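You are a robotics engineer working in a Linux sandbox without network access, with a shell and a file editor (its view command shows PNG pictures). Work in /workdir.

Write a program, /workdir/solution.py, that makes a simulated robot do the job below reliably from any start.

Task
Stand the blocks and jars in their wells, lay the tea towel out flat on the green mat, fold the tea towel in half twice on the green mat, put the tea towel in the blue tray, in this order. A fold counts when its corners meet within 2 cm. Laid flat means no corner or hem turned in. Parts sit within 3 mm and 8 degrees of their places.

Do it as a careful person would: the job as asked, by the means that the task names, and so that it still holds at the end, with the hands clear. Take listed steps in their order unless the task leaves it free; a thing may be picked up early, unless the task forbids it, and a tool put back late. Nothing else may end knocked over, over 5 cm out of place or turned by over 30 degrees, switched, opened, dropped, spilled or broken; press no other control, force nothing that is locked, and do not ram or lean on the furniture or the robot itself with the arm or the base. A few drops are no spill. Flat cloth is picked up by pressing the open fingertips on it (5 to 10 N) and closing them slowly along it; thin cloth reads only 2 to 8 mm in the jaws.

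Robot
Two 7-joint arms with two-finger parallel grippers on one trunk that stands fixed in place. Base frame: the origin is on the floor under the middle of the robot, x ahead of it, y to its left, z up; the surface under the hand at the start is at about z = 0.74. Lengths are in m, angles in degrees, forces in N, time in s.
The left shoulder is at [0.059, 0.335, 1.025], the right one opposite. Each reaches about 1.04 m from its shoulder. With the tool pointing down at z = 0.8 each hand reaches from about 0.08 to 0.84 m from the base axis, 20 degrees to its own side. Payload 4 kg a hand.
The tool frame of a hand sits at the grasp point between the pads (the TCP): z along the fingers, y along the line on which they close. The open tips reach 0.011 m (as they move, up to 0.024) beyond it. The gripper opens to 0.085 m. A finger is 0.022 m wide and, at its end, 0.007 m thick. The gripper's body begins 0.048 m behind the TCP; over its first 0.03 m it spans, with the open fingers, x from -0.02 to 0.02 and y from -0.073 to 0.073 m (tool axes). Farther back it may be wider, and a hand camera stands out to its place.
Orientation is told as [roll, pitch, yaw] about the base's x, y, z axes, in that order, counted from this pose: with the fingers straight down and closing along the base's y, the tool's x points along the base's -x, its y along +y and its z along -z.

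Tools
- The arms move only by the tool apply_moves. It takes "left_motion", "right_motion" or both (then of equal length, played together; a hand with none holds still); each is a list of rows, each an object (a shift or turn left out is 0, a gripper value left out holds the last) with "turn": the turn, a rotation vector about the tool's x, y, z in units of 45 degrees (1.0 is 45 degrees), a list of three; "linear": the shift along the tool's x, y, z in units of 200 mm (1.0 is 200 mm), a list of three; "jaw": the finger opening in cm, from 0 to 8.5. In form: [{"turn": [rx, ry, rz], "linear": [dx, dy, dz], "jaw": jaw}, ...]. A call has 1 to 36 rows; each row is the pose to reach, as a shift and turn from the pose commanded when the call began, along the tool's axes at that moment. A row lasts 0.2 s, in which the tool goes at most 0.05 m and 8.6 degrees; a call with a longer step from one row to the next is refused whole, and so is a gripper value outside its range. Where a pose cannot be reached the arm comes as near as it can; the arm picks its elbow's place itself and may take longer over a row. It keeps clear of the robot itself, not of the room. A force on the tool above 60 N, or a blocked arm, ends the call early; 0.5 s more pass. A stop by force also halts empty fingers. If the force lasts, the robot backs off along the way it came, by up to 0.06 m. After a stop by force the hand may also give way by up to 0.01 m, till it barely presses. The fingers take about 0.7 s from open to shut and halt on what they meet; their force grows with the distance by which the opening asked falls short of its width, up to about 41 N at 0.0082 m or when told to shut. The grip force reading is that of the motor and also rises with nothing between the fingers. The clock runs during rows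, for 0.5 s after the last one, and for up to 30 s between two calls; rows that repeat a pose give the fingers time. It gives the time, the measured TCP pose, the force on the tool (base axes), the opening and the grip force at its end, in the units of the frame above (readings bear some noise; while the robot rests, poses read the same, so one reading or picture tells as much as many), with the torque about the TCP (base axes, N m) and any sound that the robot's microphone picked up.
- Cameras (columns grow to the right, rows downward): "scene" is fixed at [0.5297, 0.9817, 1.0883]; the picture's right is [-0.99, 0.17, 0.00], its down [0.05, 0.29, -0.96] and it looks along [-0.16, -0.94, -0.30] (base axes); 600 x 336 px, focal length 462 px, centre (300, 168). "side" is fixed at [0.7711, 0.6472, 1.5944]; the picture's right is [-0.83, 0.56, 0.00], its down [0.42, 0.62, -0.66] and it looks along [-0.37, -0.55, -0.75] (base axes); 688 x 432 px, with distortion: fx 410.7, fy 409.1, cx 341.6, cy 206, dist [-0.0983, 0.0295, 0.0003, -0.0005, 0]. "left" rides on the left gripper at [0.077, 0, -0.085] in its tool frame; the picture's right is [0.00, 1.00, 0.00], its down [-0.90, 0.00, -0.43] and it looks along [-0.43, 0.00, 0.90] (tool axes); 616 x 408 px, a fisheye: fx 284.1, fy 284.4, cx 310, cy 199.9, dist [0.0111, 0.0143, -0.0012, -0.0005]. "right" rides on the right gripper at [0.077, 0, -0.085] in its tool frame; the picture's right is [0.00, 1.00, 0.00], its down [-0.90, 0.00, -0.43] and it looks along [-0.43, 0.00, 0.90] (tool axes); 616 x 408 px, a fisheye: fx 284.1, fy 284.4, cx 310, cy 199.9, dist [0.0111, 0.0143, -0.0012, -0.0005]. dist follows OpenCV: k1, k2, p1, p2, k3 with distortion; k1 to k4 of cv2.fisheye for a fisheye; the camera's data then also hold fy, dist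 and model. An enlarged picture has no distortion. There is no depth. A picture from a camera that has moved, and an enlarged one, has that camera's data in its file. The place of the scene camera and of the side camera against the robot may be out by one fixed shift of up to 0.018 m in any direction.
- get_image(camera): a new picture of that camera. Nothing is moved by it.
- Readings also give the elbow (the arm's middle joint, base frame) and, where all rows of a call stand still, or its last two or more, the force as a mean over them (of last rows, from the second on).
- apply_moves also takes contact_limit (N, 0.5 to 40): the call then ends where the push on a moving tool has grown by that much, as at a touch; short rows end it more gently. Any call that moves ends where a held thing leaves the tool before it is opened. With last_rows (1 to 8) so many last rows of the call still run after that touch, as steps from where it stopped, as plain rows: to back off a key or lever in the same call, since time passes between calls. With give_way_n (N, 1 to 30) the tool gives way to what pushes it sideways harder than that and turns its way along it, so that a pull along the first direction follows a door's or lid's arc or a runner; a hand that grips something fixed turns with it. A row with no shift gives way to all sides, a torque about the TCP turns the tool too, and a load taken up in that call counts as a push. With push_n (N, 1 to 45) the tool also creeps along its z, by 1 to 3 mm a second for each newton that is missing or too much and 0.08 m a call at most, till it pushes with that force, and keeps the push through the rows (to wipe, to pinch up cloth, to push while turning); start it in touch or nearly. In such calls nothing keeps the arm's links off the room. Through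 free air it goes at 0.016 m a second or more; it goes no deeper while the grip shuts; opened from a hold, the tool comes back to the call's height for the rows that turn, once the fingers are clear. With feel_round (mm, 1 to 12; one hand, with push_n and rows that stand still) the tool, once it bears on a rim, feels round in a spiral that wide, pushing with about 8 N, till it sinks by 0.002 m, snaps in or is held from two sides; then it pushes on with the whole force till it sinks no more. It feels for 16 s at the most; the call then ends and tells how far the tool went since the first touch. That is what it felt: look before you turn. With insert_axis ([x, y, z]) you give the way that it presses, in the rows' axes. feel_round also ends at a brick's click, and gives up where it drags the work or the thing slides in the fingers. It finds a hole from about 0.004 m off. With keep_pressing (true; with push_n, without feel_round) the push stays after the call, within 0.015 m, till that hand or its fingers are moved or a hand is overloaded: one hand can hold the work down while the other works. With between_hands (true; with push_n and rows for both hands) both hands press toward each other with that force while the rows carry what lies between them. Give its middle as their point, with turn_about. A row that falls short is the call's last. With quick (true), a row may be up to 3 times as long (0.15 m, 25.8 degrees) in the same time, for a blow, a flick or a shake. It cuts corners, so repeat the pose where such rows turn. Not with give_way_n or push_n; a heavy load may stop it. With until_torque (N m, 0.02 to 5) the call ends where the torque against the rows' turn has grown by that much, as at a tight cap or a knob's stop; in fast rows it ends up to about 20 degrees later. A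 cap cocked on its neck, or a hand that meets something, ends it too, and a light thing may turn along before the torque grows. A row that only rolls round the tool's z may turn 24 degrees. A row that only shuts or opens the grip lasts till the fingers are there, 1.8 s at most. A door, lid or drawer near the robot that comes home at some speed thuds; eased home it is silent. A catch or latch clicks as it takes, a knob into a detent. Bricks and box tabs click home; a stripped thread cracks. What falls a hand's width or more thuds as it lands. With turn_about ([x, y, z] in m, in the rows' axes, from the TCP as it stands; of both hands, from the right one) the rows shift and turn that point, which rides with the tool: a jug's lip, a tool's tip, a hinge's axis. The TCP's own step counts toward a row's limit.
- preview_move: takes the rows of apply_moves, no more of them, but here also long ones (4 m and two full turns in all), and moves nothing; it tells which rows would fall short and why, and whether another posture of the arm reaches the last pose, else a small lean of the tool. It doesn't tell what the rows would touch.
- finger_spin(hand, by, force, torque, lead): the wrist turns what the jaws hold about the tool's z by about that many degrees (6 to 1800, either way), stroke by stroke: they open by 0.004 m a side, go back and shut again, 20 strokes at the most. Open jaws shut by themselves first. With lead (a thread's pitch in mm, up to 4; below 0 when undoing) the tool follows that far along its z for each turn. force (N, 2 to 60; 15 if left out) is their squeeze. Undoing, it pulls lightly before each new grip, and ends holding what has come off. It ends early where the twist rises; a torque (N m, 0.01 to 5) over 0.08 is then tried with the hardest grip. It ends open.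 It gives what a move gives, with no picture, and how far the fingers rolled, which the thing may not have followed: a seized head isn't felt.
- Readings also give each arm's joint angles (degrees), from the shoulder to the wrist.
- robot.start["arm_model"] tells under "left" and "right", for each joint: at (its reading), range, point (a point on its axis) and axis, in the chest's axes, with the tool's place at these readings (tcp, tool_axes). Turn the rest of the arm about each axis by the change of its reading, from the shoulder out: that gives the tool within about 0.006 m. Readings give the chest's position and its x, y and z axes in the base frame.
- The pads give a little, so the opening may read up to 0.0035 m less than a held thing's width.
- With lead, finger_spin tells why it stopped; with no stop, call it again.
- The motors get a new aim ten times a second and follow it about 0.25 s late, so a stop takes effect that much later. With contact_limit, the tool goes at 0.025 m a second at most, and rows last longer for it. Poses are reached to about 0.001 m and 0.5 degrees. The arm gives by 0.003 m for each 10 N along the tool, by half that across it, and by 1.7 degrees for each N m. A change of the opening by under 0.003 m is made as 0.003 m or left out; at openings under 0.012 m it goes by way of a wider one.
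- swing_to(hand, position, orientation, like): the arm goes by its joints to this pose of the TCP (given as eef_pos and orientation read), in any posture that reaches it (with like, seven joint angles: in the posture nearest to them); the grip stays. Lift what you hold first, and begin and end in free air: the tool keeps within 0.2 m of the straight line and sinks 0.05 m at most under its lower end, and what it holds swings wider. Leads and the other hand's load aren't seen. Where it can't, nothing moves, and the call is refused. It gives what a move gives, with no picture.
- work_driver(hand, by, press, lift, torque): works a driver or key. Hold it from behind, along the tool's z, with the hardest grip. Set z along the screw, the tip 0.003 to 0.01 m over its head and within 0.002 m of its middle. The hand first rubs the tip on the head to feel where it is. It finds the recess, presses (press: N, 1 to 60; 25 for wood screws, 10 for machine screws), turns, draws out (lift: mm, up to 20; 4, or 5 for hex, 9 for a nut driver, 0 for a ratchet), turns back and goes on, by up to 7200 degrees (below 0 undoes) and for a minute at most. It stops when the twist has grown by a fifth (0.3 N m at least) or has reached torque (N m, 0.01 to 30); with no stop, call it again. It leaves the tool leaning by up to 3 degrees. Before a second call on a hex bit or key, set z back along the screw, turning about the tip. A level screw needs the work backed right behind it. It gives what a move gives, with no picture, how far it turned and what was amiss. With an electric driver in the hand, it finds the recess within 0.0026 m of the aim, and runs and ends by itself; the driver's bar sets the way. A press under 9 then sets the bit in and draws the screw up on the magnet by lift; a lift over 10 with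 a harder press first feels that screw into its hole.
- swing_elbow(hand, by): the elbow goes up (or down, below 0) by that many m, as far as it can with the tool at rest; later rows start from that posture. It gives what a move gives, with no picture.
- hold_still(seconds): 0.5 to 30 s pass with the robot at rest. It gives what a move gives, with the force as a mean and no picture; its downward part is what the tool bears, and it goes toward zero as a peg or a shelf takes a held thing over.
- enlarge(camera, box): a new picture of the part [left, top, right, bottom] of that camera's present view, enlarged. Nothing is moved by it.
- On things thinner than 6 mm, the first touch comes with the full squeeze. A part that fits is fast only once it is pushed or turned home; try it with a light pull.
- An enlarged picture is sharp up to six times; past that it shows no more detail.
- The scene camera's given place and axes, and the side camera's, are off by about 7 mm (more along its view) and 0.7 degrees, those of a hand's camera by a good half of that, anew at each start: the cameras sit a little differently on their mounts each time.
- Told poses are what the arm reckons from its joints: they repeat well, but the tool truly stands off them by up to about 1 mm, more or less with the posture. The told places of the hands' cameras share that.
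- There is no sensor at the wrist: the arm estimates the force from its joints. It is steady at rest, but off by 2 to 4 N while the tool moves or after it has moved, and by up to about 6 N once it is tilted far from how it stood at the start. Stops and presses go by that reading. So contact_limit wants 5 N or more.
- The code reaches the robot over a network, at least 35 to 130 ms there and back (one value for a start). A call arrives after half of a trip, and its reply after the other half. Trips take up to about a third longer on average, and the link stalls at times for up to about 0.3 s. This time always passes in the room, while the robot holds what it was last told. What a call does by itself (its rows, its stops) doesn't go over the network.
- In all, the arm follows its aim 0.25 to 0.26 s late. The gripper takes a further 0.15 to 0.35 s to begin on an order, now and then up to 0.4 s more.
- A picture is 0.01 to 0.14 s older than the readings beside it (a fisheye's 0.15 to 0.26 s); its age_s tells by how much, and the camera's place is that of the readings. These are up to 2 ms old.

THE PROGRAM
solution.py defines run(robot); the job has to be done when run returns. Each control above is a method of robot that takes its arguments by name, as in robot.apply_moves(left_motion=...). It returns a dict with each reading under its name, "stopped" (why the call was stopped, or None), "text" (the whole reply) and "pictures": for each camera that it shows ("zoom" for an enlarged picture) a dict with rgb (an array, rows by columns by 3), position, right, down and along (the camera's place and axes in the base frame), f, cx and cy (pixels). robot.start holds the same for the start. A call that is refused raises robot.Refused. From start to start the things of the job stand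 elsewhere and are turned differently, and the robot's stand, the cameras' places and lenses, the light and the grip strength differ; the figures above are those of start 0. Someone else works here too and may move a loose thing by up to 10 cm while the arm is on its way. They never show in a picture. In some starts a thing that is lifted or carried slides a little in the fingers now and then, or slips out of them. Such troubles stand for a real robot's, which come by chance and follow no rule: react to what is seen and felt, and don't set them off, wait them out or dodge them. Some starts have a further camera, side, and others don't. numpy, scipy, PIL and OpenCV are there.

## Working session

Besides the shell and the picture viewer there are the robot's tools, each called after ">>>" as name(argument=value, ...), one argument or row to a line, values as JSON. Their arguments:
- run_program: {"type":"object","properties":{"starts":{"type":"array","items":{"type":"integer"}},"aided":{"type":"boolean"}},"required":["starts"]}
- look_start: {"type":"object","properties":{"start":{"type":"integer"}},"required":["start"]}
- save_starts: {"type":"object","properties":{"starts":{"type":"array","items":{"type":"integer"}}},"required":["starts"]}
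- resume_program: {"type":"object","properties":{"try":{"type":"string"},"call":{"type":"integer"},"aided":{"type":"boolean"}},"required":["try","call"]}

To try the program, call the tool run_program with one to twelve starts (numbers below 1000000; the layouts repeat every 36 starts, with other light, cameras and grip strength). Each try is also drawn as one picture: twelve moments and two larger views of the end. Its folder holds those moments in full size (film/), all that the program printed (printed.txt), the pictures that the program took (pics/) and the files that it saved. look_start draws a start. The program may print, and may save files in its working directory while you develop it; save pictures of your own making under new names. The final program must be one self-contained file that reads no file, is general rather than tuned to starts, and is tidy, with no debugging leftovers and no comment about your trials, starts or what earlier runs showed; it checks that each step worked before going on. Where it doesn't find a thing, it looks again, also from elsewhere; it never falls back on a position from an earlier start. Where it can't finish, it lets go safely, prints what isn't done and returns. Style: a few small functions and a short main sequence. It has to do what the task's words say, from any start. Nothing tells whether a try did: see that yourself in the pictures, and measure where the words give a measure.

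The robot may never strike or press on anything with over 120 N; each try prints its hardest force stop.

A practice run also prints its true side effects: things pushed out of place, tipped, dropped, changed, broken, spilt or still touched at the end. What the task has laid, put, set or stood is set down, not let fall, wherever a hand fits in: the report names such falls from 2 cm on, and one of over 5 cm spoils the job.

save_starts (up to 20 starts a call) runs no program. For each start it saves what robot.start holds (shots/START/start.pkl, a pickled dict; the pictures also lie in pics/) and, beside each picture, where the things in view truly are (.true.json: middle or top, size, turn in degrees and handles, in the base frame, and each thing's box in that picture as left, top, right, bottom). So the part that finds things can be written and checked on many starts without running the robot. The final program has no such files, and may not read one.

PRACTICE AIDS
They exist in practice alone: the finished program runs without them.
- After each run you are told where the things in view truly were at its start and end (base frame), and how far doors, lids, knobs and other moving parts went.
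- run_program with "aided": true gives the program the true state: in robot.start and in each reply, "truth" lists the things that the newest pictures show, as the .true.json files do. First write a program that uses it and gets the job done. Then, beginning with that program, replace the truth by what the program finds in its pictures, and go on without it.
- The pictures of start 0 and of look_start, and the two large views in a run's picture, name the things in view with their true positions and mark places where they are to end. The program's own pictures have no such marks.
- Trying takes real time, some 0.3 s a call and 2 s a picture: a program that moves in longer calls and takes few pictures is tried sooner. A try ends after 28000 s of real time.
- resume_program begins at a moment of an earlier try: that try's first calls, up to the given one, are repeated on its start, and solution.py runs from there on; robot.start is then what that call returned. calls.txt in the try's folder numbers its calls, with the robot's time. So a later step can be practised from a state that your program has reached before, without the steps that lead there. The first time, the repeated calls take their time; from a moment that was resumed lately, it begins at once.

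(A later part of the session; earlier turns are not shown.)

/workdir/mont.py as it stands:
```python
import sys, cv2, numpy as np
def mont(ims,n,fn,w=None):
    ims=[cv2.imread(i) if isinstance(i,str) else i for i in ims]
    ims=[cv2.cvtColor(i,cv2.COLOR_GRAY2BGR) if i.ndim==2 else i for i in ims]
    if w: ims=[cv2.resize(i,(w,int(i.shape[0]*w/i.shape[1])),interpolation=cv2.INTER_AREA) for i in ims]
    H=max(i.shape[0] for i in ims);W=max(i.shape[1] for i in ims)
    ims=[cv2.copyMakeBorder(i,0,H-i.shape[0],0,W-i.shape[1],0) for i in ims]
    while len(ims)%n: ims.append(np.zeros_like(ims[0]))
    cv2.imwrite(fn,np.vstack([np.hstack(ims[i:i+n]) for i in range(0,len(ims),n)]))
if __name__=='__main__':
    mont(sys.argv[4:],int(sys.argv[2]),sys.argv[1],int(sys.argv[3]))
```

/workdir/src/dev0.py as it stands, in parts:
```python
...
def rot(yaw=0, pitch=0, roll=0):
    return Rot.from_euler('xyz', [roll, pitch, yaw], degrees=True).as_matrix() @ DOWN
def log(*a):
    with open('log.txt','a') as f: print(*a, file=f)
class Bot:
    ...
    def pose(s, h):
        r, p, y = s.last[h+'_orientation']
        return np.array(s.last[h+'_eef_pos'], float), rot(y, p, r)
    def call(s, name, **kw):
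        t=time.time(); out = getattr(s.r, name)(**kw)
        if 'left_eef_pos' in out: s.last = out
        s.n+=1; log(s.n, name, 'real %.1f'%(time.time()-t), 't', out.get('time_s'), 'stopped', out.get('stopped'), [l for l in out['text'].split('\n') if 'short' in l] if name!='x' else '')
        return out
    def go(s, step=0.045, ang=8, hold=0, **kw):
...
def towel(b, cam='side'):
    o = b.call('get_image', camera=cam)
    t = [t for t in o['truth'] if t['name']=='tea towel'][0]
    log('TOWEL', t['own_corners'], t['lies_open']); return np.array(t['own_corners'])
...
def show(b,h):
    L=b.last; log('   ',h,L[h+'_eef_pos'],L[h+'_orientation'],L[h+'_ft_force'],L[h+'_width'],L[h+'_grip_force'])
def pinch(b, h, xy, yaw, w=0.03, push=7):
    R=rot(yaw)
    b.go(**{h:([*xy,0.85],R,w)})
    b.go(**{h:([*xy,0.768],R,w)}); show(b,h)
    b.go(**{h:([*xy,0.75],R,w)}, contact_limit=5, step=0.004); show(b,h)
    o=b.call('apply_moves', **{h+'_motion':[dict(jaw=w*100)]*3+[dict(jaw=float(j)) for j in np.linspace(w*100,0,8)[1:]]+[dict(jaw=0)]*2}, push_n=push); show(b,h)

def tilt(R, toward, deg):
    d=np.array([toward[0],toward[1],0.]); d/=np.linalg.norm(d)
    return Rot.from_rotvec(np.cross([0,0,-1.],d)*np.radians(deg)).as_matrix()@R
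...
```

```bash
cd /workdir; cat runs/006_start0/log.txt | cut -c1-170;  python3 mont.py v/m.png 5 400 $(for R in runs/006*; do ls $R/pics/*.png | tail -n +6 ; done)
```

```text
1 get_image real 1.2 t None stopped None []
TOWEL [[0.566, -0.049, 0.741], [0.603, 0.098, 0.741], [0.464, 0.17, 0.741], [0.493, 0.039, 0.741]] 0.24
2 apply_moves real 2.0 t 2.9 stopped None []
3 apply_moves real 3.0 t 4.7 stopped None []
    right [0.5825, -0.0271, 0.7669] [-0.1, -0.1, -39.9] [-0.6, 0.8, 0.8] 0.0605 0.0
4 apply_moves real 3.2 t 6.1 stopped stopped in row 4 (right hand): the force on the tool changed by as much as was asked; the commanded pose now lies on the row's line, 
    right [0.5836, -0.027, 0.7615] [0.1, -0.1, -39.9] [-0.4, 1.2, 2.6] 0.0605 0.3
5 apply_moves real 13.4 t 10.8 stopped None []
    right [0.5845, -0.026, 0.7663] [0.7, -0.2, -40.3] [0.6, 1.8, 6.5] 0.0025 38.5
6 apply_moves real 12.7 t 14.1 stopped None ['right hand out of reach, approached as far as the arm can: row 12 (row 12: joint 4, 6 at its end (1 is at the shoulder); sho
    right [0.5177, 0.1356, 1.0531] [0.2, 0.0, -40.3] [-1.7, 1.4, 0.0] 0.0025 38.5
7 get_image real 1.8 t None stopped None []
TOWEL [[0.525, 0.128, 1.027], [0.622, 0.06, 0.747], [0.462, 0.17, 0.741], [0.455, 0.165, 0.784]] 0.16
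8 get_image real 0.8 t None stopped None []
9 apply_moves real 15.4 t 19.9 stopped None []
    right [0.5041, -0.1501, 1.0003] [0.5, -0.2, -40.1] [-1.4, 0.5, -0.1] 0.0025 38.3
10 apply_moves real 9.4 t 23.2 stopped None []
11 get_image real 1.8 t None stopped None []
TOWEL [[0.512, -0.157, 0.975], [0.494, 0.008, 0.741], [0.441, 0.243, 0.742], [0.53, -0.126, 0.743]] 0.35
12 get_image real 1.2 t None stopped None []
13 apply_moves real 11.1 t 27.3 stopped None []
14 apply_moves real 3.1 t 28.3 stopped None []
    left [0.4404, 0.2127, 0.7678] [0.0, 0.0, -90.2] [0.7, -1.2, 0.5] 0.0605 0.1
15 apply_moves real 4.1 t 29.8 stopped stopped in row 4 (left hand): the force on the tool changed by as much as was asked; the commanded pose now lies on the row's line,
    left [0.4411, 0.2128, 0.7599] [0.2, 0.0, -90.3] [-0.9, -0.7, 1.9] 0.0605 0.0
16 apply_moves real 35.3 t 39.0 stopped None []
    left [0.4442, 0.2122, 0.7649] [0.6, -0.2, -90.0] [1.9, 0.0, 7.5] 0.002 18.8
17 get_image real 3.2 t None stopped None []
18 apply_moves real 18.4 t 42.6 stopped None []
    left [0.6027, 0.2687, 1.0739] [0.0, -0.1, -89.9] [-0.4, -1.9, -0.7] 0.002 18.5
    right [0.603, -0.1305, 1.0793] [0.5, -0.2, -40.1] [-1.1, 0.2, -0.1] 0.0025 38.8
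19 get_image real 2.0 t None stopped None []
TOWEL [[0.611, -0.137, 1.054], [0.612, 0.167, 0.777], [0.584, 0.284, 1.048], [0.657, -0.031, 0.821]] 0.27
20 apply_moves real 5.2 t 44.2 stopped None []
    left [0.6035, 0.2946, 1.0802] [0.1, -0.1, -89.9] [-1.1, -2.2, -1.4] 0.002 18.1
    right [0.6031, -0.1549, 1.0804] [0.6, -0.3, -40.1] [-1.3, 2.1, 0.2] 0.0025 38.3
21 apply_moves real 4.6 t 45.2 stopped None []
    left [0.6031, 0.3052, 1.0803] [0.1, -0.1, -89.9] [-0.5, -2.0, -1.8] 0.002 18.1
    right [0.6033, -0.1646, 1.0798] [0.5, -0.2, -40.1] [-0.5, 2.8, 0.4] 0.0025 37.9
22 apply_moves real 3.8 t 46.2 stopped None []
    left [0.6033, 0.3146, 1.0797] [0.1, -0.1, -89.9] [0.6, -3.0, -1.2] 0.002 18.0
    right [0.6026, -0.1749, 1.0801] [0.5, -0.2, -40.1] [-2.2, 2.3, 0.6] 0.0025 38.4
23 get_image real 1.7 t None stopped None []
TOWEL [[0.61, -0.182, 1.054], [0.593, 0.164, 0.803], [0.579, 0.324, 1.044], [0.6, -0.016, 0.836]] 0.17
24 get_image real 1.3 t None stopped None []
25 apply_moves real 17.4 t 50.8 stopped None []
    left [0.383, 0.3075, 0.7803] [0.2, 0.3, -90.0] [0.8, -0.8, 0.4] 0.002 18.3
    right [0.3834, -0.1635, 0.7802] [0.6, -0.3, -40.1] [-0.1, 1.1, 1.0] 0.0025 38.4
26 get_image real 1.7 t None stopped None []
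TOWEL [[0.391, -0.171, 0.754], [0.623, 0.167, 0.741], [0.378, 0.324, 0.741], [0.588, -0.023, 0.744]] 0.59
27 apply_moves real 5.3 t 53.2 stopped None []
28 apply_moves real 4.4 t 56.7 stopped None []
29 get_image real 1.4 t None stopped None []
TOWEL [[0.385, -0.181, 0.741], [0.623, 0.167, 0.741], [0.385, 0.34, 0.741], [0.588, -0.023, 0.744]] 0.6
```

View /workdir/v/m.png

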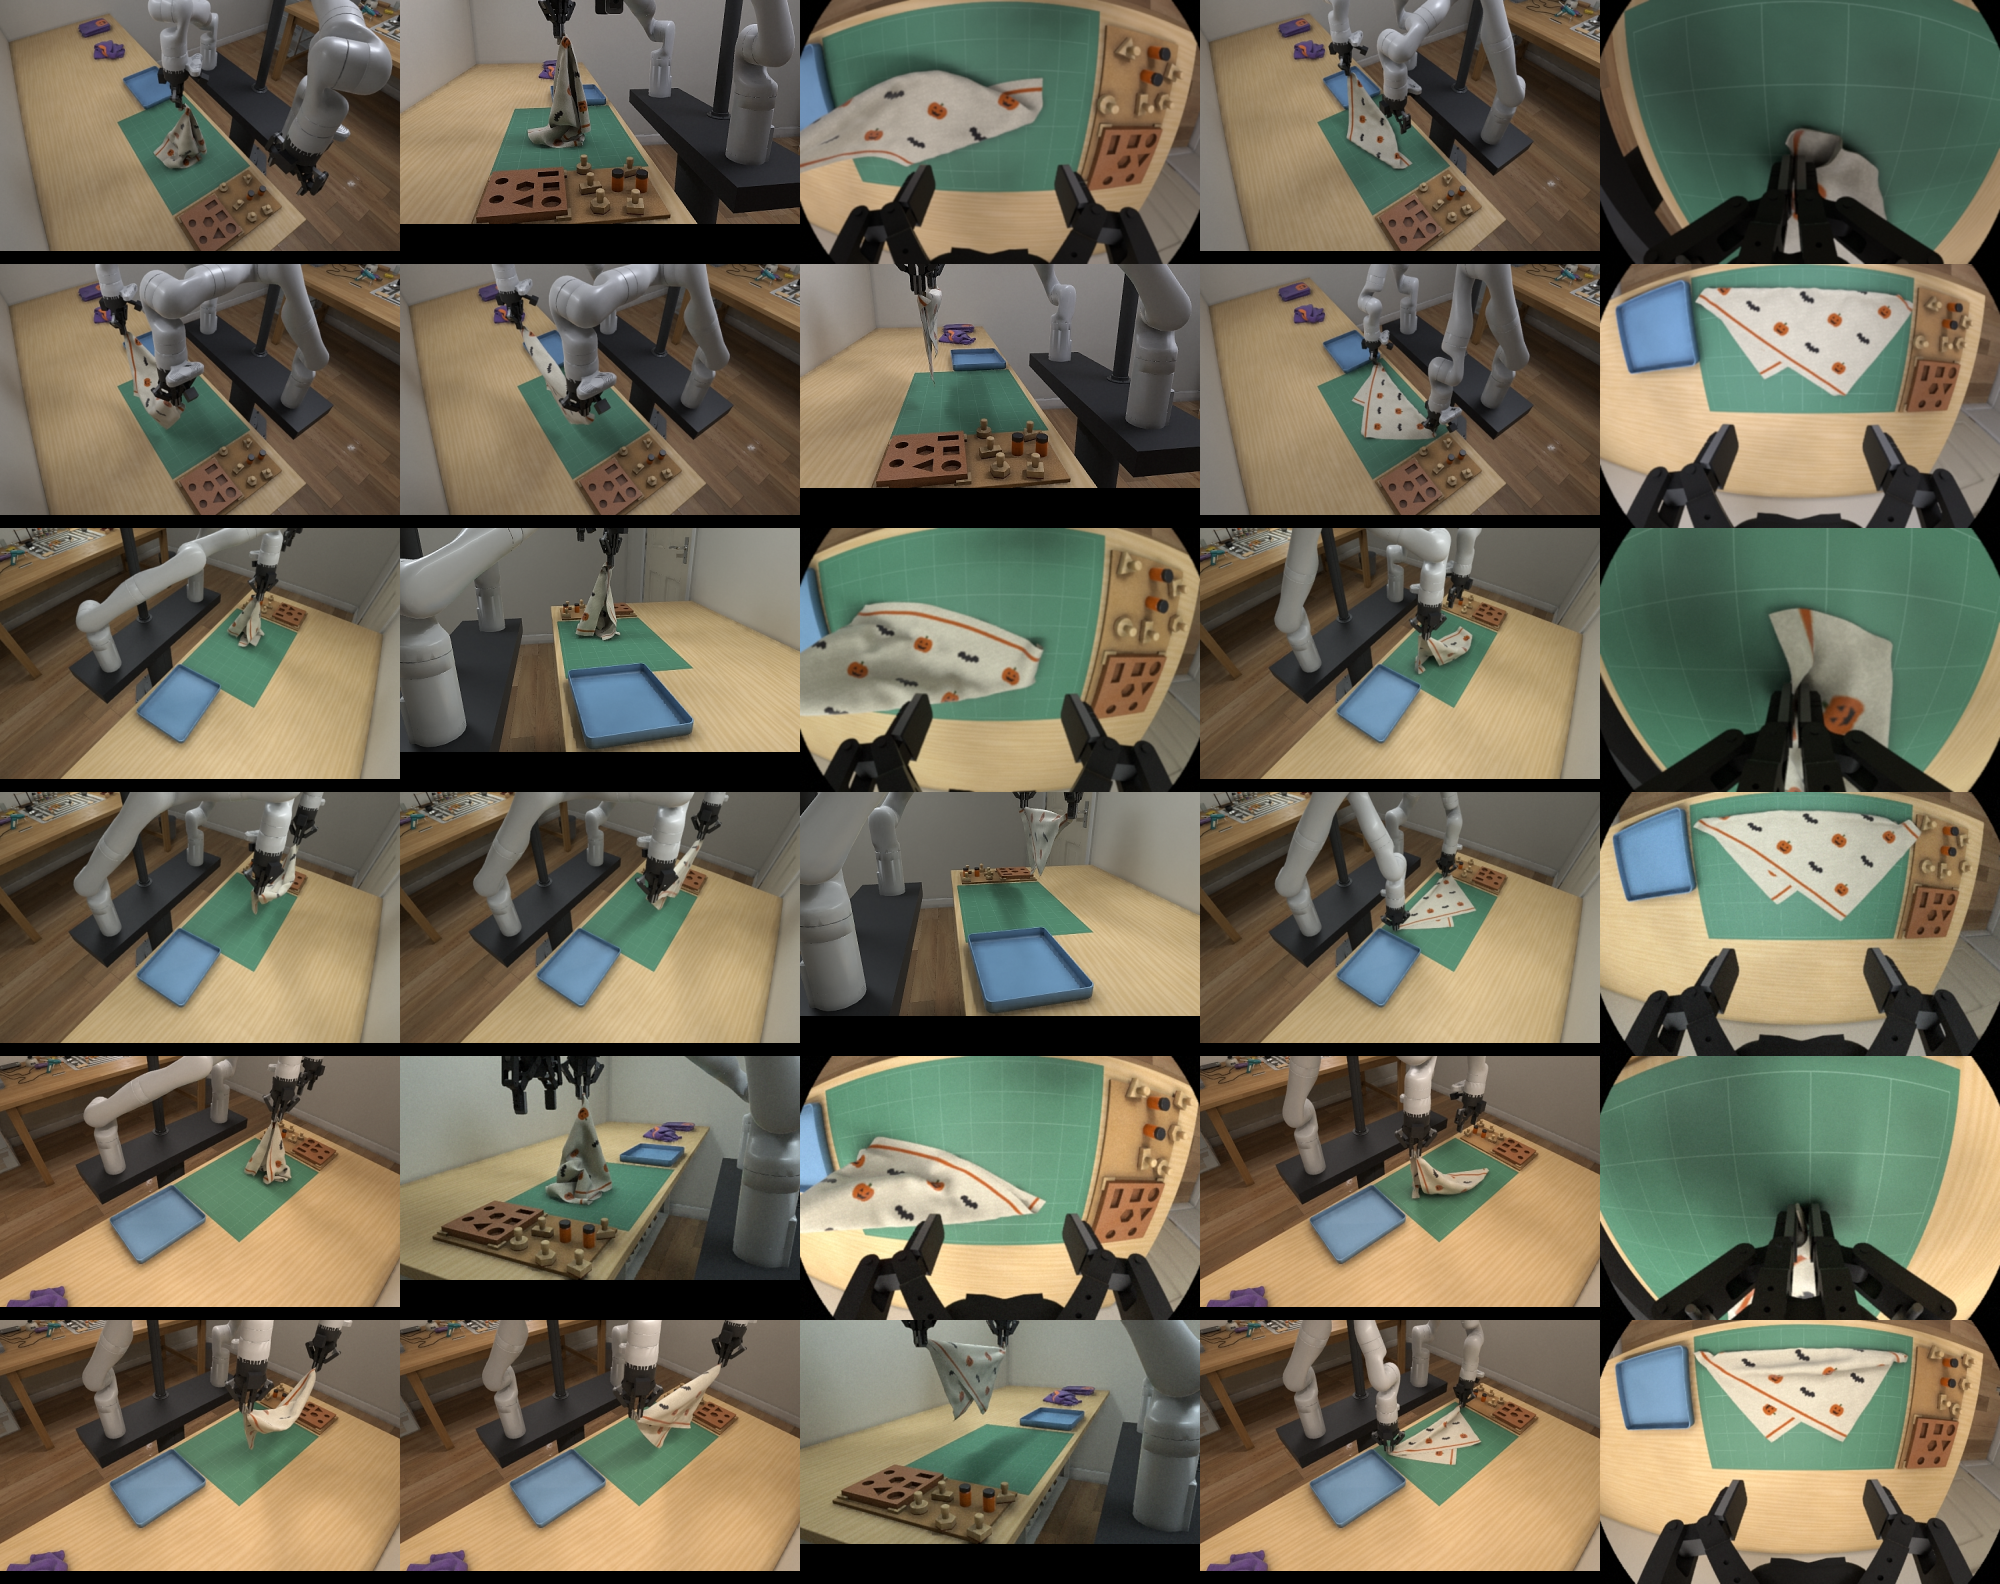

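```bash
cd /workdir; python3 - <<'E'
s=open('src/dev0.py').read()
s=s[:s.index("def pinch(")]+s[s.index("def tilt("):]
s+='''
def pinch(b, w=0.06, push=7, **hands):
    P={h:(np.array(xy[:2]),rot(yaw)) for h,(xy,yaw) in hands.items()}
    b.go(**{h:[([*xy,0.85],R,w),([*xy,0.768],R,w)] for h,(xy,R) in P.items()})
    b.go(**{h:([*xy,0.7595],R,w) for h,(xy,R) in P.items()}, step=0.005)
    for h in P: show(b,h)
    b.call('apply_moves', **{h+'_motion':[dict(jaw=w*100)]*2+[dict(jaw=float(j)) for j in np.linspace(w*100,0,7)[1:]]+[dict(jaw=0)]*1 for h in P}, push_n=push)
    for h in P: show(b,h)
def yawof(d):
    y=np.degrees(np.arctan2(d[1],d[0]))
    return (y+200)%180-200
def unit(v): return np.array(v)/np.linalg.norm(v)
def survey(b,mx,my):
    b.go(left=([mx-.12,my+.35,1.0],None),right=([mx-.0,my,1.06],rot(0),0.085))
    c=towel(b,'right'); b.call('enlarge',camera='right',box=[110,0,510,270]); return c
'''
open('src/dev0.py','w').write(s)
E
cat > src/e1.py <<'E'
def run(robot):
    b = Bot(robot); b.last=b.call('hold_still',seconds=0.5)
    c = towel(b); mx,my=0.503,0.07
    c=c[:,:2]
    d1=unit(unit(c[0]-c[1])+unit(c[2]-c[1]))
    d0=unit(unit(c[1]-c[0])+unit(c[2]-c[0]))
    pinch(b,left=(c[1]+0.03*d1,yawof(d1)),right=(c[0]+0.04*d0,yawof(d0)))
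    b.call('get_image',camera='left');b.call('get_image',camera='right')
    (pl,Rl),(pr,Rr)=b.pose('left'),b.pose('right')
    e=c[1]-c[0]; T=Rot.from_euler('z',90-np.degrees(np.arctan2(e[1],e[0])),degrees=True).as_matrix()
    Rl2,Rr2=T@Rl,T@Rr; h=0.188
    b.go(left=[(pl+[0,0,.1],Rl),([mx+.1,my+h-.01,1.08],tilt(Rl2,[1,0],20)),([mx+.18,my+h,1.08],tilt(Rl2,[1,0],30))],right=[(pr+[0,0,.1],Rr),([mx+.1,my-h+.01,1.08],tilt(Rr2,[1,0],20)),([mx+.18,my-h,1.08],tilt(Rr2,[1,0],30))],step=0.035); show(b,'left'); show(b,'right')
    towel(b); b.call('get_image',camera='scene')
    b.go(left=[([mx+.17,my+h,1.03],tilt(Rl2,[1,0],30)),([mx-.08,my+h,0.80],Rl2),([mx-.13,my+h,0.768],Rl2)],right=[([mx+.17,my-h,1.03],tilt(Rr2,[1,0],30)),([mx-.08,my-h,0.80],Rr2),([mx-.13,my-h,0.768],Rr2)],step=0.025); show(b,'left'); show(b,'right')
    towel(b); b.call('get_image',camera='scene')
    b.go(left=(None,None,0.06),right=(None,None,0.06),hold=3)
    b.go(left=([mx-.13,my+h,0.9],None),right=([mx-.13,my-h,0.9],None))
    survey(b,mx,my)
E
cat src/dev0.py src/e1.py > solution.py
```

```text
(no output)
```

>>> resume_program(
  try="runs/006_start0",
  call=29,
  aided=true,
)

```text
start 0: the program ran to its end; ended at 89 s after 18 calls; force stops 0; side effects: none; picture: runs/007_start0/film.png
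truly, at the start (base frame, m): round printing block middle [0.477, 0.361, 0.769], turned 76.0 degrees; square printing block middle [0.401, 0.518, 0.769], turned 77.0 degrees; oblong printing block middle [0.473, 0.445, 0.769], turned -82.0 degrees; three-sided printing block middle [0.382, 0.391, 0.769], turned -40.0 degrees; six-sided printing block middle [0.463, 0.507, 0.769], turned -78.0 degrees; ink jar middle [0.418, 0.445, 0.77], turned -90.0 degrees; ink jar middle [0.371, 0.456, 0.77], turned -80.0 degrees; tea towel middle [0.538, 0.082, 0.761], its own corners [[0.566, -0.049, 0.741], [0.603, 0.098, 0.741], [0.464, 0.17, 0.741], [0.493, 0.039, 0.741]], 24% lying open; green mat top [0.503, 0.07, 0.74], turned -90.0 degrees; linen tray top [0.437, -0.334, 0.744], turned -88.0 degrees; printing set board middle [0.513, 0.445, 0.748], turned -90.0 degrees; printing block holder middle [0.598, 0.445, 0.758], turned -90.0 degrees
truly, at the end (base frame, m): round printing block middle [0.477, 0.361, 0.769], turned 76.0 degrees; square printing block middle [0.401, 0.518, 0.769], turned 77.0 degrees; oblong printing block middle [0.473, 0.445, 0.769], turned -82.0 degrees; three-sided printing block middle [0.382, 0.391, 0.769], turned -40.0 degrees; six-sided printing block middle [0.463, 0.507, 0.769], turned -78.0 degrees; ink jar middle [0.418, 0.445, 0.77], turned -90.0 degrees; ink jar middle [0.371, 0.456, 0.77], turned -80.0 degrees; tea towel middle [0.474, 0.073, 0.743], its own corners [[0.396, -0.153, 0.783], [0.403, 0.286, 0.747], [0.626, 0.29, 0.741], [0.584, -0.151, 0.745]], 79% lying open; green mat top [0.503, 0.07, 0.74], turned -90.0 degrees; linen tray top [0.437, -0.335, 0.744], turned -88.0 degrees; printing set board middle [0.513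, 0.445, 0.748], turned -90.0 degrees; printing block holder middle [0.598, 0.445, 0.758], turned -90.0 degrees
```

```bash
cd /workdir; R=$(ls -d runs/* | tail -1); echo $R; cat $R/log.txt | cut -c1-170;  ls $R/pics/*.png; python3 mont.py v/m.png 4 500 $(ls $R/pics/*.png | tail -n 8 )
```

```text
runs/007_start0
1 hold_still real 1.3 t 58.0 stopped None []
2 get_image real 1.1 t None stopped None []
TOWEL [[0.385, -0.181, 0.741], [0.623, 0.167, 0.741], [0.385, 0.34, 0.741], [0.588, -0.023, 0.744]] 0.6
3 apply_moves real 5.6 t 62.1 stopped None []
4 apply_moves real 3.5 t 63.1 stopped None []
    left [0.593, 0.1618, 0.7604] [0.2, -0.1, -170.3] [-0.1, 0.1, 1.0] 0.06 0.0
    right [0.398, -0.1426, 0.7611] [-0.3, 0.3, -107.1] [-0.6, 1.8, 3.1] 0.0605 0.1
5 apply_moves real 38.6 t 71.8 stopped None []
    left [0.5945, 0.1599, 0.7655] [0.1, 0.1, -170.4] [-0.5, -0.6, 6.8] 0.0045 9.2
    right [0.3988, -0.1412, 0.7666] [-0.2, 0.5, -107.5] [-0.8, 1.3, 7.2] 0.004 13.5
6 get_image real 2.5 t None stopped None []
7 get_image real 2.3 t None stopped None []
8 apply_moves real 16.2 t 75.7 stopped None []
    left [0.6821, 0.2541, 1.0748] [21.8, 20.9, -132.3] [-0.8, -7.4, -0.6] 0.004 8.0
    right [0.6806, -0.11, 1.0777] [28.4, -8.0, -74.3] [-0.3, 8.8, -0.7] 0.0035 11.9
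9 get_image real 1.7 t None stopped None []
TOWEL [[0.71, -0.136, 1.088], [0.695, 0.278, 1.084], [0.73, 0.299, 0.798], [0.705, -0.137, 0.841]] 0.18
10 get_image real 1.1 t None stopped None []
11 apply_moves real 22.4 t 80.5 stopped None []
    left [0.3758, 0.2577, 0.7686] [0.6, 0.3, -135.9] [1.3, -7.8, 1.5] 0.004 9.0
    right [0.3785, -0.117, 0.7688] [0.7, 0.9, -73.5] [1.4, 9.6, 3.5] 0.0035 12.1
12 get_image real 1.7 t None stopped None []
TOWEL [[0.409, -0.144, 0.765], [0.396, 0.287, 0.742], [0.626, 0.29, 0.741], [0.584, -0.151, 0.745]] 0.79
13 get_image real 1.3 t None stopped None []
14 apply_moves real 14.3 t 84.5 stopped None []
15 apply_moves real 3.9 t 85.8 stopped None []
16 apply_moves real 3.3 t 88.4 stopped None []
17 get_image real 1.4 t None stopped None []
TOWEL [[0.396, -0.153, 0.783], [0.403, 0.286, 0.747], [0.626, 0.29, 0.741], [0.584, -0.151, 0.745]] 0.79
18 enlarge real 1.4 t None stopped None []
runs/007_start0/pics/038_right.png
runs/007_start0/pics/040_side.png
runs/007_start0/pics/046_left.png
runs/007_start0/pics/047_right.png
runs/007_start0/pics/049_side.png
runs/007_start0/pics/050_scene.png
runs/007_start0/pics/052_side.png
runs/007_start0/pics/053_scene.png
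runs/007_start0/pics/058_right.png
runs/007_start0/pics/059_zoom.png
```

View /workdir/v/m.png

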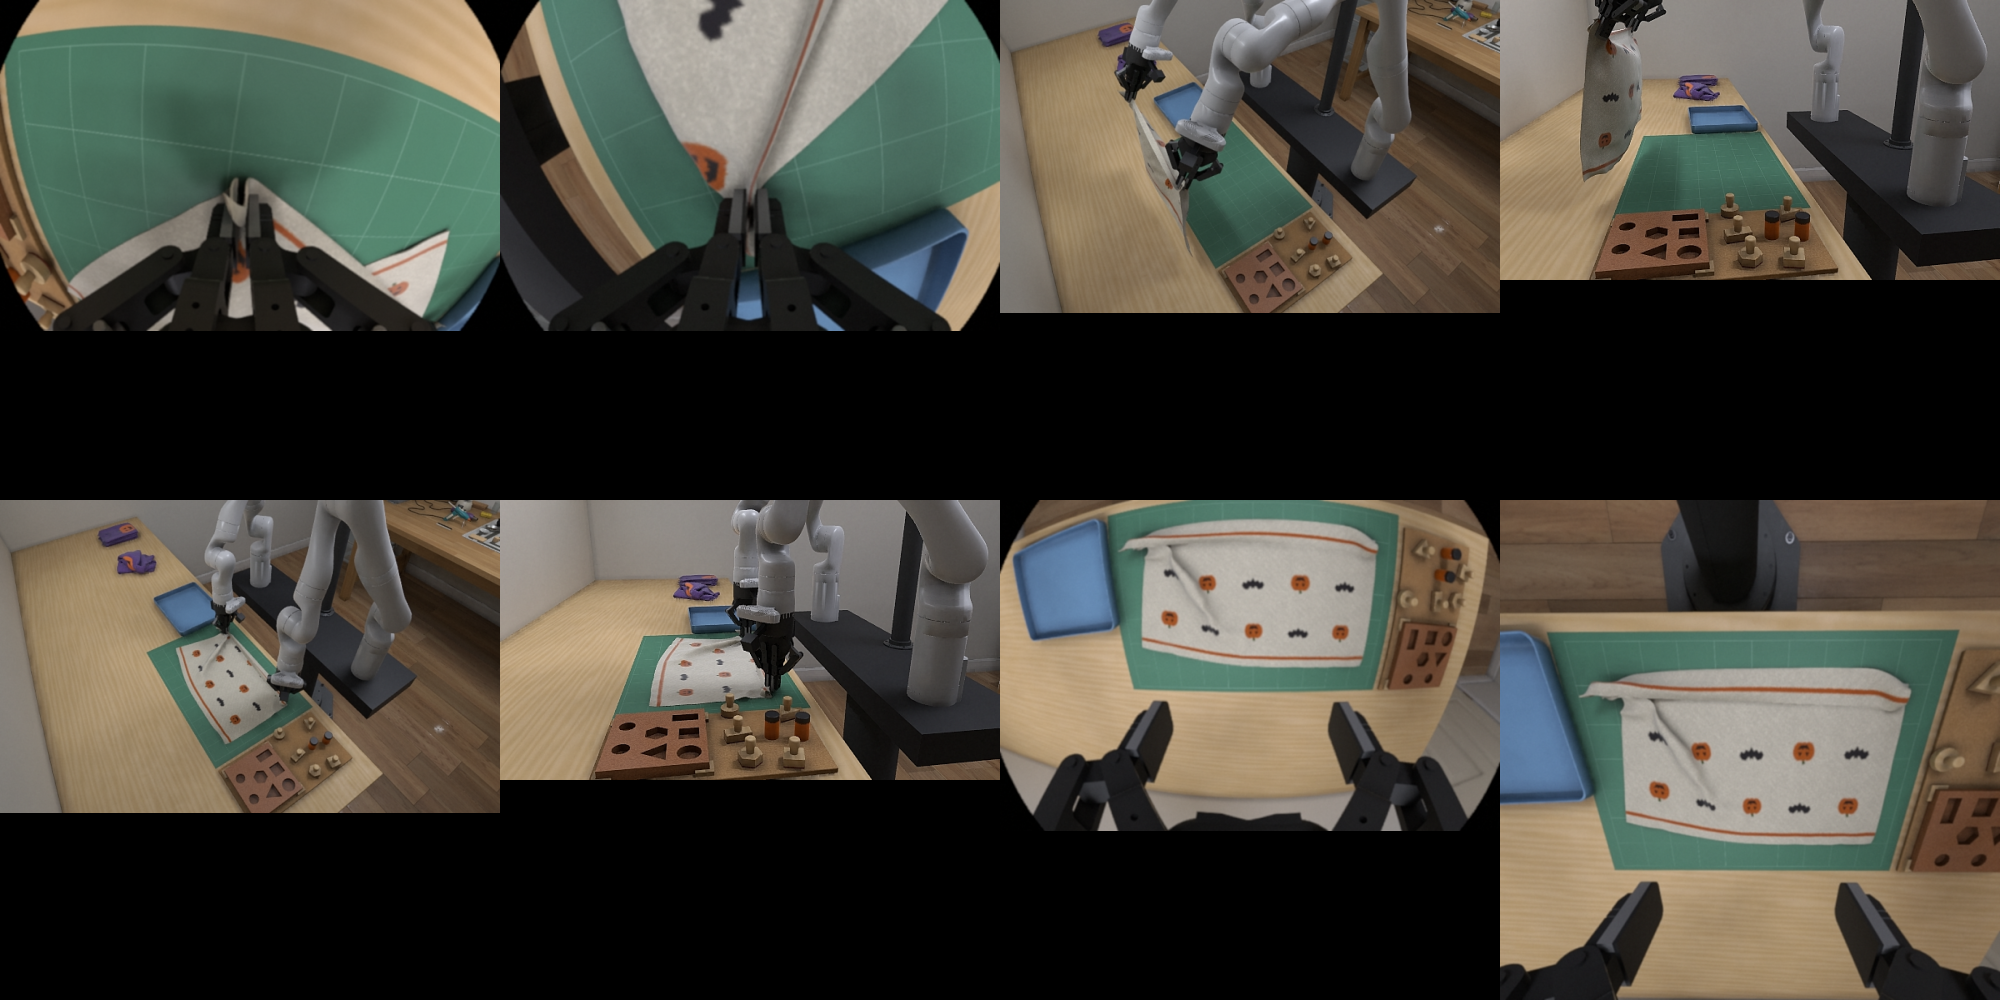

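```bash
cd /workdir; cat >> src/dev0.py <<'E'
def pinch2(b, w=0.05, push=7, steps=(0.66,0.33,0), **hands):
    """hands: h=(fixed finger xy, moving direction unit from the moving finger to the fixed one, share)"""
    P={}
    for h,(mid,d,share) in hands.items():
        R=rot(yawof([d[1],-d[0]])); P[h]=(np.array(mid),R,np.sign(R[:2,1]@d)*share)
    b.go(**{h:[([*xy,0.85],R,w),([*xy,0.768],R,w)] for h,(xy,R,_) in P.items()})
    b.go(**{h:([*xy,0.762],R,w) for h,(xy,R,_) in P.items()}, step=0.005)
    for h in P: show(b,h)
    b.call('apply_moves', **{h+'_motion':[dict(jaw=w*100)]+[dict(jaw=float(w*100*j),linear=[0,float(P[h][2]*w/2*(1-j)/0.2),0]) for j in steps] for h in P}, push_n=push)
    for h in P: show(b,h)
    return {h:P[h][2] for h in P}
def spread(b, S, w=0.05, push=4):
    b.call('apply_moves', **{h+'_motion':[dict(jaw=0)]+[dict(jaw=float(w*100*j),linear=[0,float(-S[h]*w/2*j/0.2),0]) for j in (0.33,0.66,1)] for h in S}, push_n=push)
    for h in S: show(b,h)
def carry(b, pts, Rs, half, step=0.03):
    """pts: list of (mid point, tilt deg); half: vector from mid to left hand"""
    b.go(step=step, **{h:[(np.array(p)+s*np.array(half), tilt(Rs[h],[1,0],t)) for p,t in pts] for h,s in (('left',1),('right',-1))})
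    show(b,'left'); show(b,'right')
E
cat > src/e1.py <<'E'
def run(robot):
    b = Bot(robot); b.last=b.call('hold_still',seconds=0.5)
    c = towel(b); mx,my=0.503,0.07
    c=c[:,:2]
    e=unit(c[2]-c[3]); n=np.array([-e[1],e[0]])
    S=pinch2(b,left=(c[2]-0.031*e+0.011*n,-e,1),right=(c[3]+0.031*e+0.011*n,e,1))
    b.call('get_image',camera='left');b.call('get_image',camera='right')
    (pl,Rl),(pr,Rr)=b.pose('left'),b.pose('right')
    T=Rot.from_euler('z',90-np.degrees(np.arctan2(e[1],e[0])),degrees=True).as_matrix()
    h=np.linalg.norm(pl-pr)/2; log('half',h)
    b.go(left=(pl+[-.03,0,.08],Rl),right=(pr+[-.03,0,.08],Rr))
    Rs=dict(left=T@Rl,right=T@Rr)
    carry(b,[([mx-.1,my,1.08],0),([mx-.19,my,1.07],0)],Rs,[0,h,0])
    towel(b); b.call('get_image',camera='scene')
    carry(b,[([mx-.17,my,1.04],0),([mx+.09,my,0.80],0),([mx+.14,my,0.768],0)],Rs,[0,h,0])
    towel(b); b.call('get_image',camera='scene')
    spread(b,S)
    (pl,Rl),(pr,Rr)=b.pose('left'),b.pose('right')
    b.go(left=(pl+[0,0,.1],Rl),right=(pr+[0,0,.1],Rr))
    survey(b,mx,my)
E
cat src/dev0.py src/e1.py > solution.py
cat > last.sh <<'E'
cd /workdir; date; R=${R:-$(ls -d runs/* | tail -1)}; echo $R; cat $R/log.txt | grep -v "get_image\|enlarge" | sed 's/stopped None \[\]//' | cut -c1-170; python3 mont.py v/m.png ${2:-4} ${3:-500} $(ls $R/pics/*.png | tail -n $1 )
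E
```

```text
(no output)
```

>>> resume_program(
  try="runs/007_start0",
  call=47,
  aided=true,
)

```text
start 0: the program ran to its end; ended at 114 s after 20 calls; force stops 0; side effects: none; picture: runs/008_start0/film.png
truly, at the start (base frame, m): round printing block middle [0.477, 0.361, 0.769], turned 76.0 degrees; square printing block middle [0.401, 0.518, 0.769], turned 77.0 degrees; oblong printing block middle [0.473, 0.445, 0.769], turned -82.0 degrees; three-sided printing block middle [0.382, 0.391, 0.769], turned -40.0 degrees; six-sided printing block middle [0.463, 0.507, 0.769], turned -78.0 degrees; ink jar middle [0.418, 0.445, 0.77], turned -90.0 degrees; ink jar middle [0.371, 0.456, 0.77], turned -80.0 degrees; tea towel middle [0.538, 0.082, 0.761], its own corners [[0.566, -0.049, 0.741], [0.603, 0.098, 0.741], [0.464, 0.17, 0.741], [0.493, 0.039, 0.741]], 24% lying open; green mat top [0.503, 0.07, 0.74], turned -90.0 degrees; linen tray top [0.437, -0.334, 0.744], turned -88.0 degrees; printing set board middle [0.513, 0.445, 0.748], turned -90.0 degrees; printing block holder middle [0.598, 0.445, 0.758], turned -90.0 degrees
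truly, at the end (base frame, m): round printing block middle [0.477, 0.361, 0.769], turned 76.0 degrees; square printing block middle [0.401, 0.518, 0.769], turned 77.0 degrees; oblong printing block middle [0.473, 0.445, 0.769], turned -82.0 degrees; three-sided printing block middle [0.382, 0.391, 0.769], turned -40.0 degrees; six-sided printing block middle [0.463, 0.507, 0.769], turned -78.0 degrees; ink jar middle [0.418, 0.445, 0.77], turned -90.0 degrees; ink jar middle [0.371, 0.456, 0.77], turned -80.0 degrees; tea towel middle [0.474, 0.073, 0.743], its own corners [[0.396, -0.153, 0.783], [0.403, 0.286, 0.747], [0.626, 0.29, 0.741], [0.584, -0.151, 0.745]], 79% lying open; green mat top [0.503, 0.07, 0.74], turned -90.0 degrees; linen tray top [0.437, -0.335, 0.744], turned -88.0 degrees; printing set board middle [0.513, 0.445, 0.748], turned -90.0 degrees; printing block holder middle [0.598, 0.445, 0.758], turned -90.0 degrees
```

```bash
cd /workdir; tail -3 runs/007_start0/calls.txt; bash last.sh 8
```

```text
45 88.4 s apply_moves
46 88.5 s get_image
47 88.7 s enlarge
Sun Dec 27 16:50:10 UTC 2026
runs/008_start0
1 hold_still real 0.9 t 89.8 
TOWEL [[0.396, -0.153, 0.783], [0.403, 0.286, 0.747], [0.626, 0.29, 0.741], [0.584, -0.151, 0.745]] 0.79
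3 apply_moves real 4.2 t 93.7 stopped None ['right hand out of reach, approached as far as the arm can: row 10 (row 10: joint 6, 7 at its end (1 is at the shoulder); shor
4 apply_moves real 2.8 t 94.5 stopped None ['right hand out of reach, approached as far as the arm can: row 1 (row 1: joint 6, 7 at its end (1 is at the shoulder); short 
5 apply_moves real 1.2 t 95.6 stopped None ['right hand out of reach, approached as far as the arm can: row 2 (row 2: joint 6, 7 at its end (1 is at the shoulder); short 
    left [0.4962, 0.3434, 0.9215] [0.2, 0.2, -159.6] [-1.4, -1.0, 0.8] 0.0505 0.1
    right [0.531, -0.0122, 0.9698] [0.2, 0.1, 71.2] [-0.7, 0.9, 1.2] 0.05 0.1
6 apply_moves real 1.2 t 97.1 stopped None ['right hand out of reach, approached as far as the arm can: row 2 (row 2: joint 6, 7 at its end (1 is at the shoulder); short 
    left [0.4994, 0.3357, 0.9192] [0.2, 0.2, -160.1] [-0.4, 0.1, 0.3] 0.0325 0.0
    right [0.5333, -0.0141, 0.9673] [0.2, 0.1, 70.8] [-1.6, -0.2, 1.2] 0.0333 0.1
half 0.17735759075945975
9 apply_moves real 1.8 t 99.2 
10 apply_moves real 4.1 t 101.8 
    left [0.3136, 0.2469, 1.0702] [0.1, 0.4, -154.5] [0.2, -1.2, -0.2] 0.0328 0.2
    right [0.314, -0.107, 1.0703] [0.1, 0.2, 76.1] [-1.4, 1.0, 0.1] 0.0333 0.1
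TOWEL [[0.396, -0.153, 0.783], [0.403, 0.286, 0.747], [0.626, 0.29, 0.741], [0.584, -0.151, 0.745]] 0.79
13 apply_moves real 4.4 t 106.0 stopped None ['right hand out of reach, approached as far as the arm can: row 11 (row 11: joint 6, 7 at its end (1 is at the shoulder); sh
    left [0.527, 0.2474, 0.8592] [0.1, 0.2, -154.5] [-1.8, -2.2, 1.3] 0.0328 0.0
    right [0.5198, -0.1069, 0.8644] [0.3, 0.1, 76.5] [0.2, -0.3, 1.0] 0.0333 0.2
TOWEL [[0.396, -0.153, 0.783], [0.403, 0.286, 0.747], [0.626, 0.29, 0.741], [0.584, -0.151, 0.745]] 0.79
16 apply_moves real 2.0 t 108.4 
    left [0.5164, 0.2693, 0.855] [0.2, 0.2, -154.5] [1.4, -1.0, -0.3] 0.05 0.0
    right [0.4949, -0.1008, 0.8608] [0.2, 0.1, 76.4] [-1.2, 1.3, 0.4] 0.0505 0.1
17 apply_moves real 1.5 t 109.8 
18 apply_moves real 4.1 t 113.2 
TOWEL [[0.396, -0.153, 0.783], [0.403, 0.286, 0.747], [0.626, 0.29, 0.741], [0.584, -0.151, 0.745]] 0.79
```

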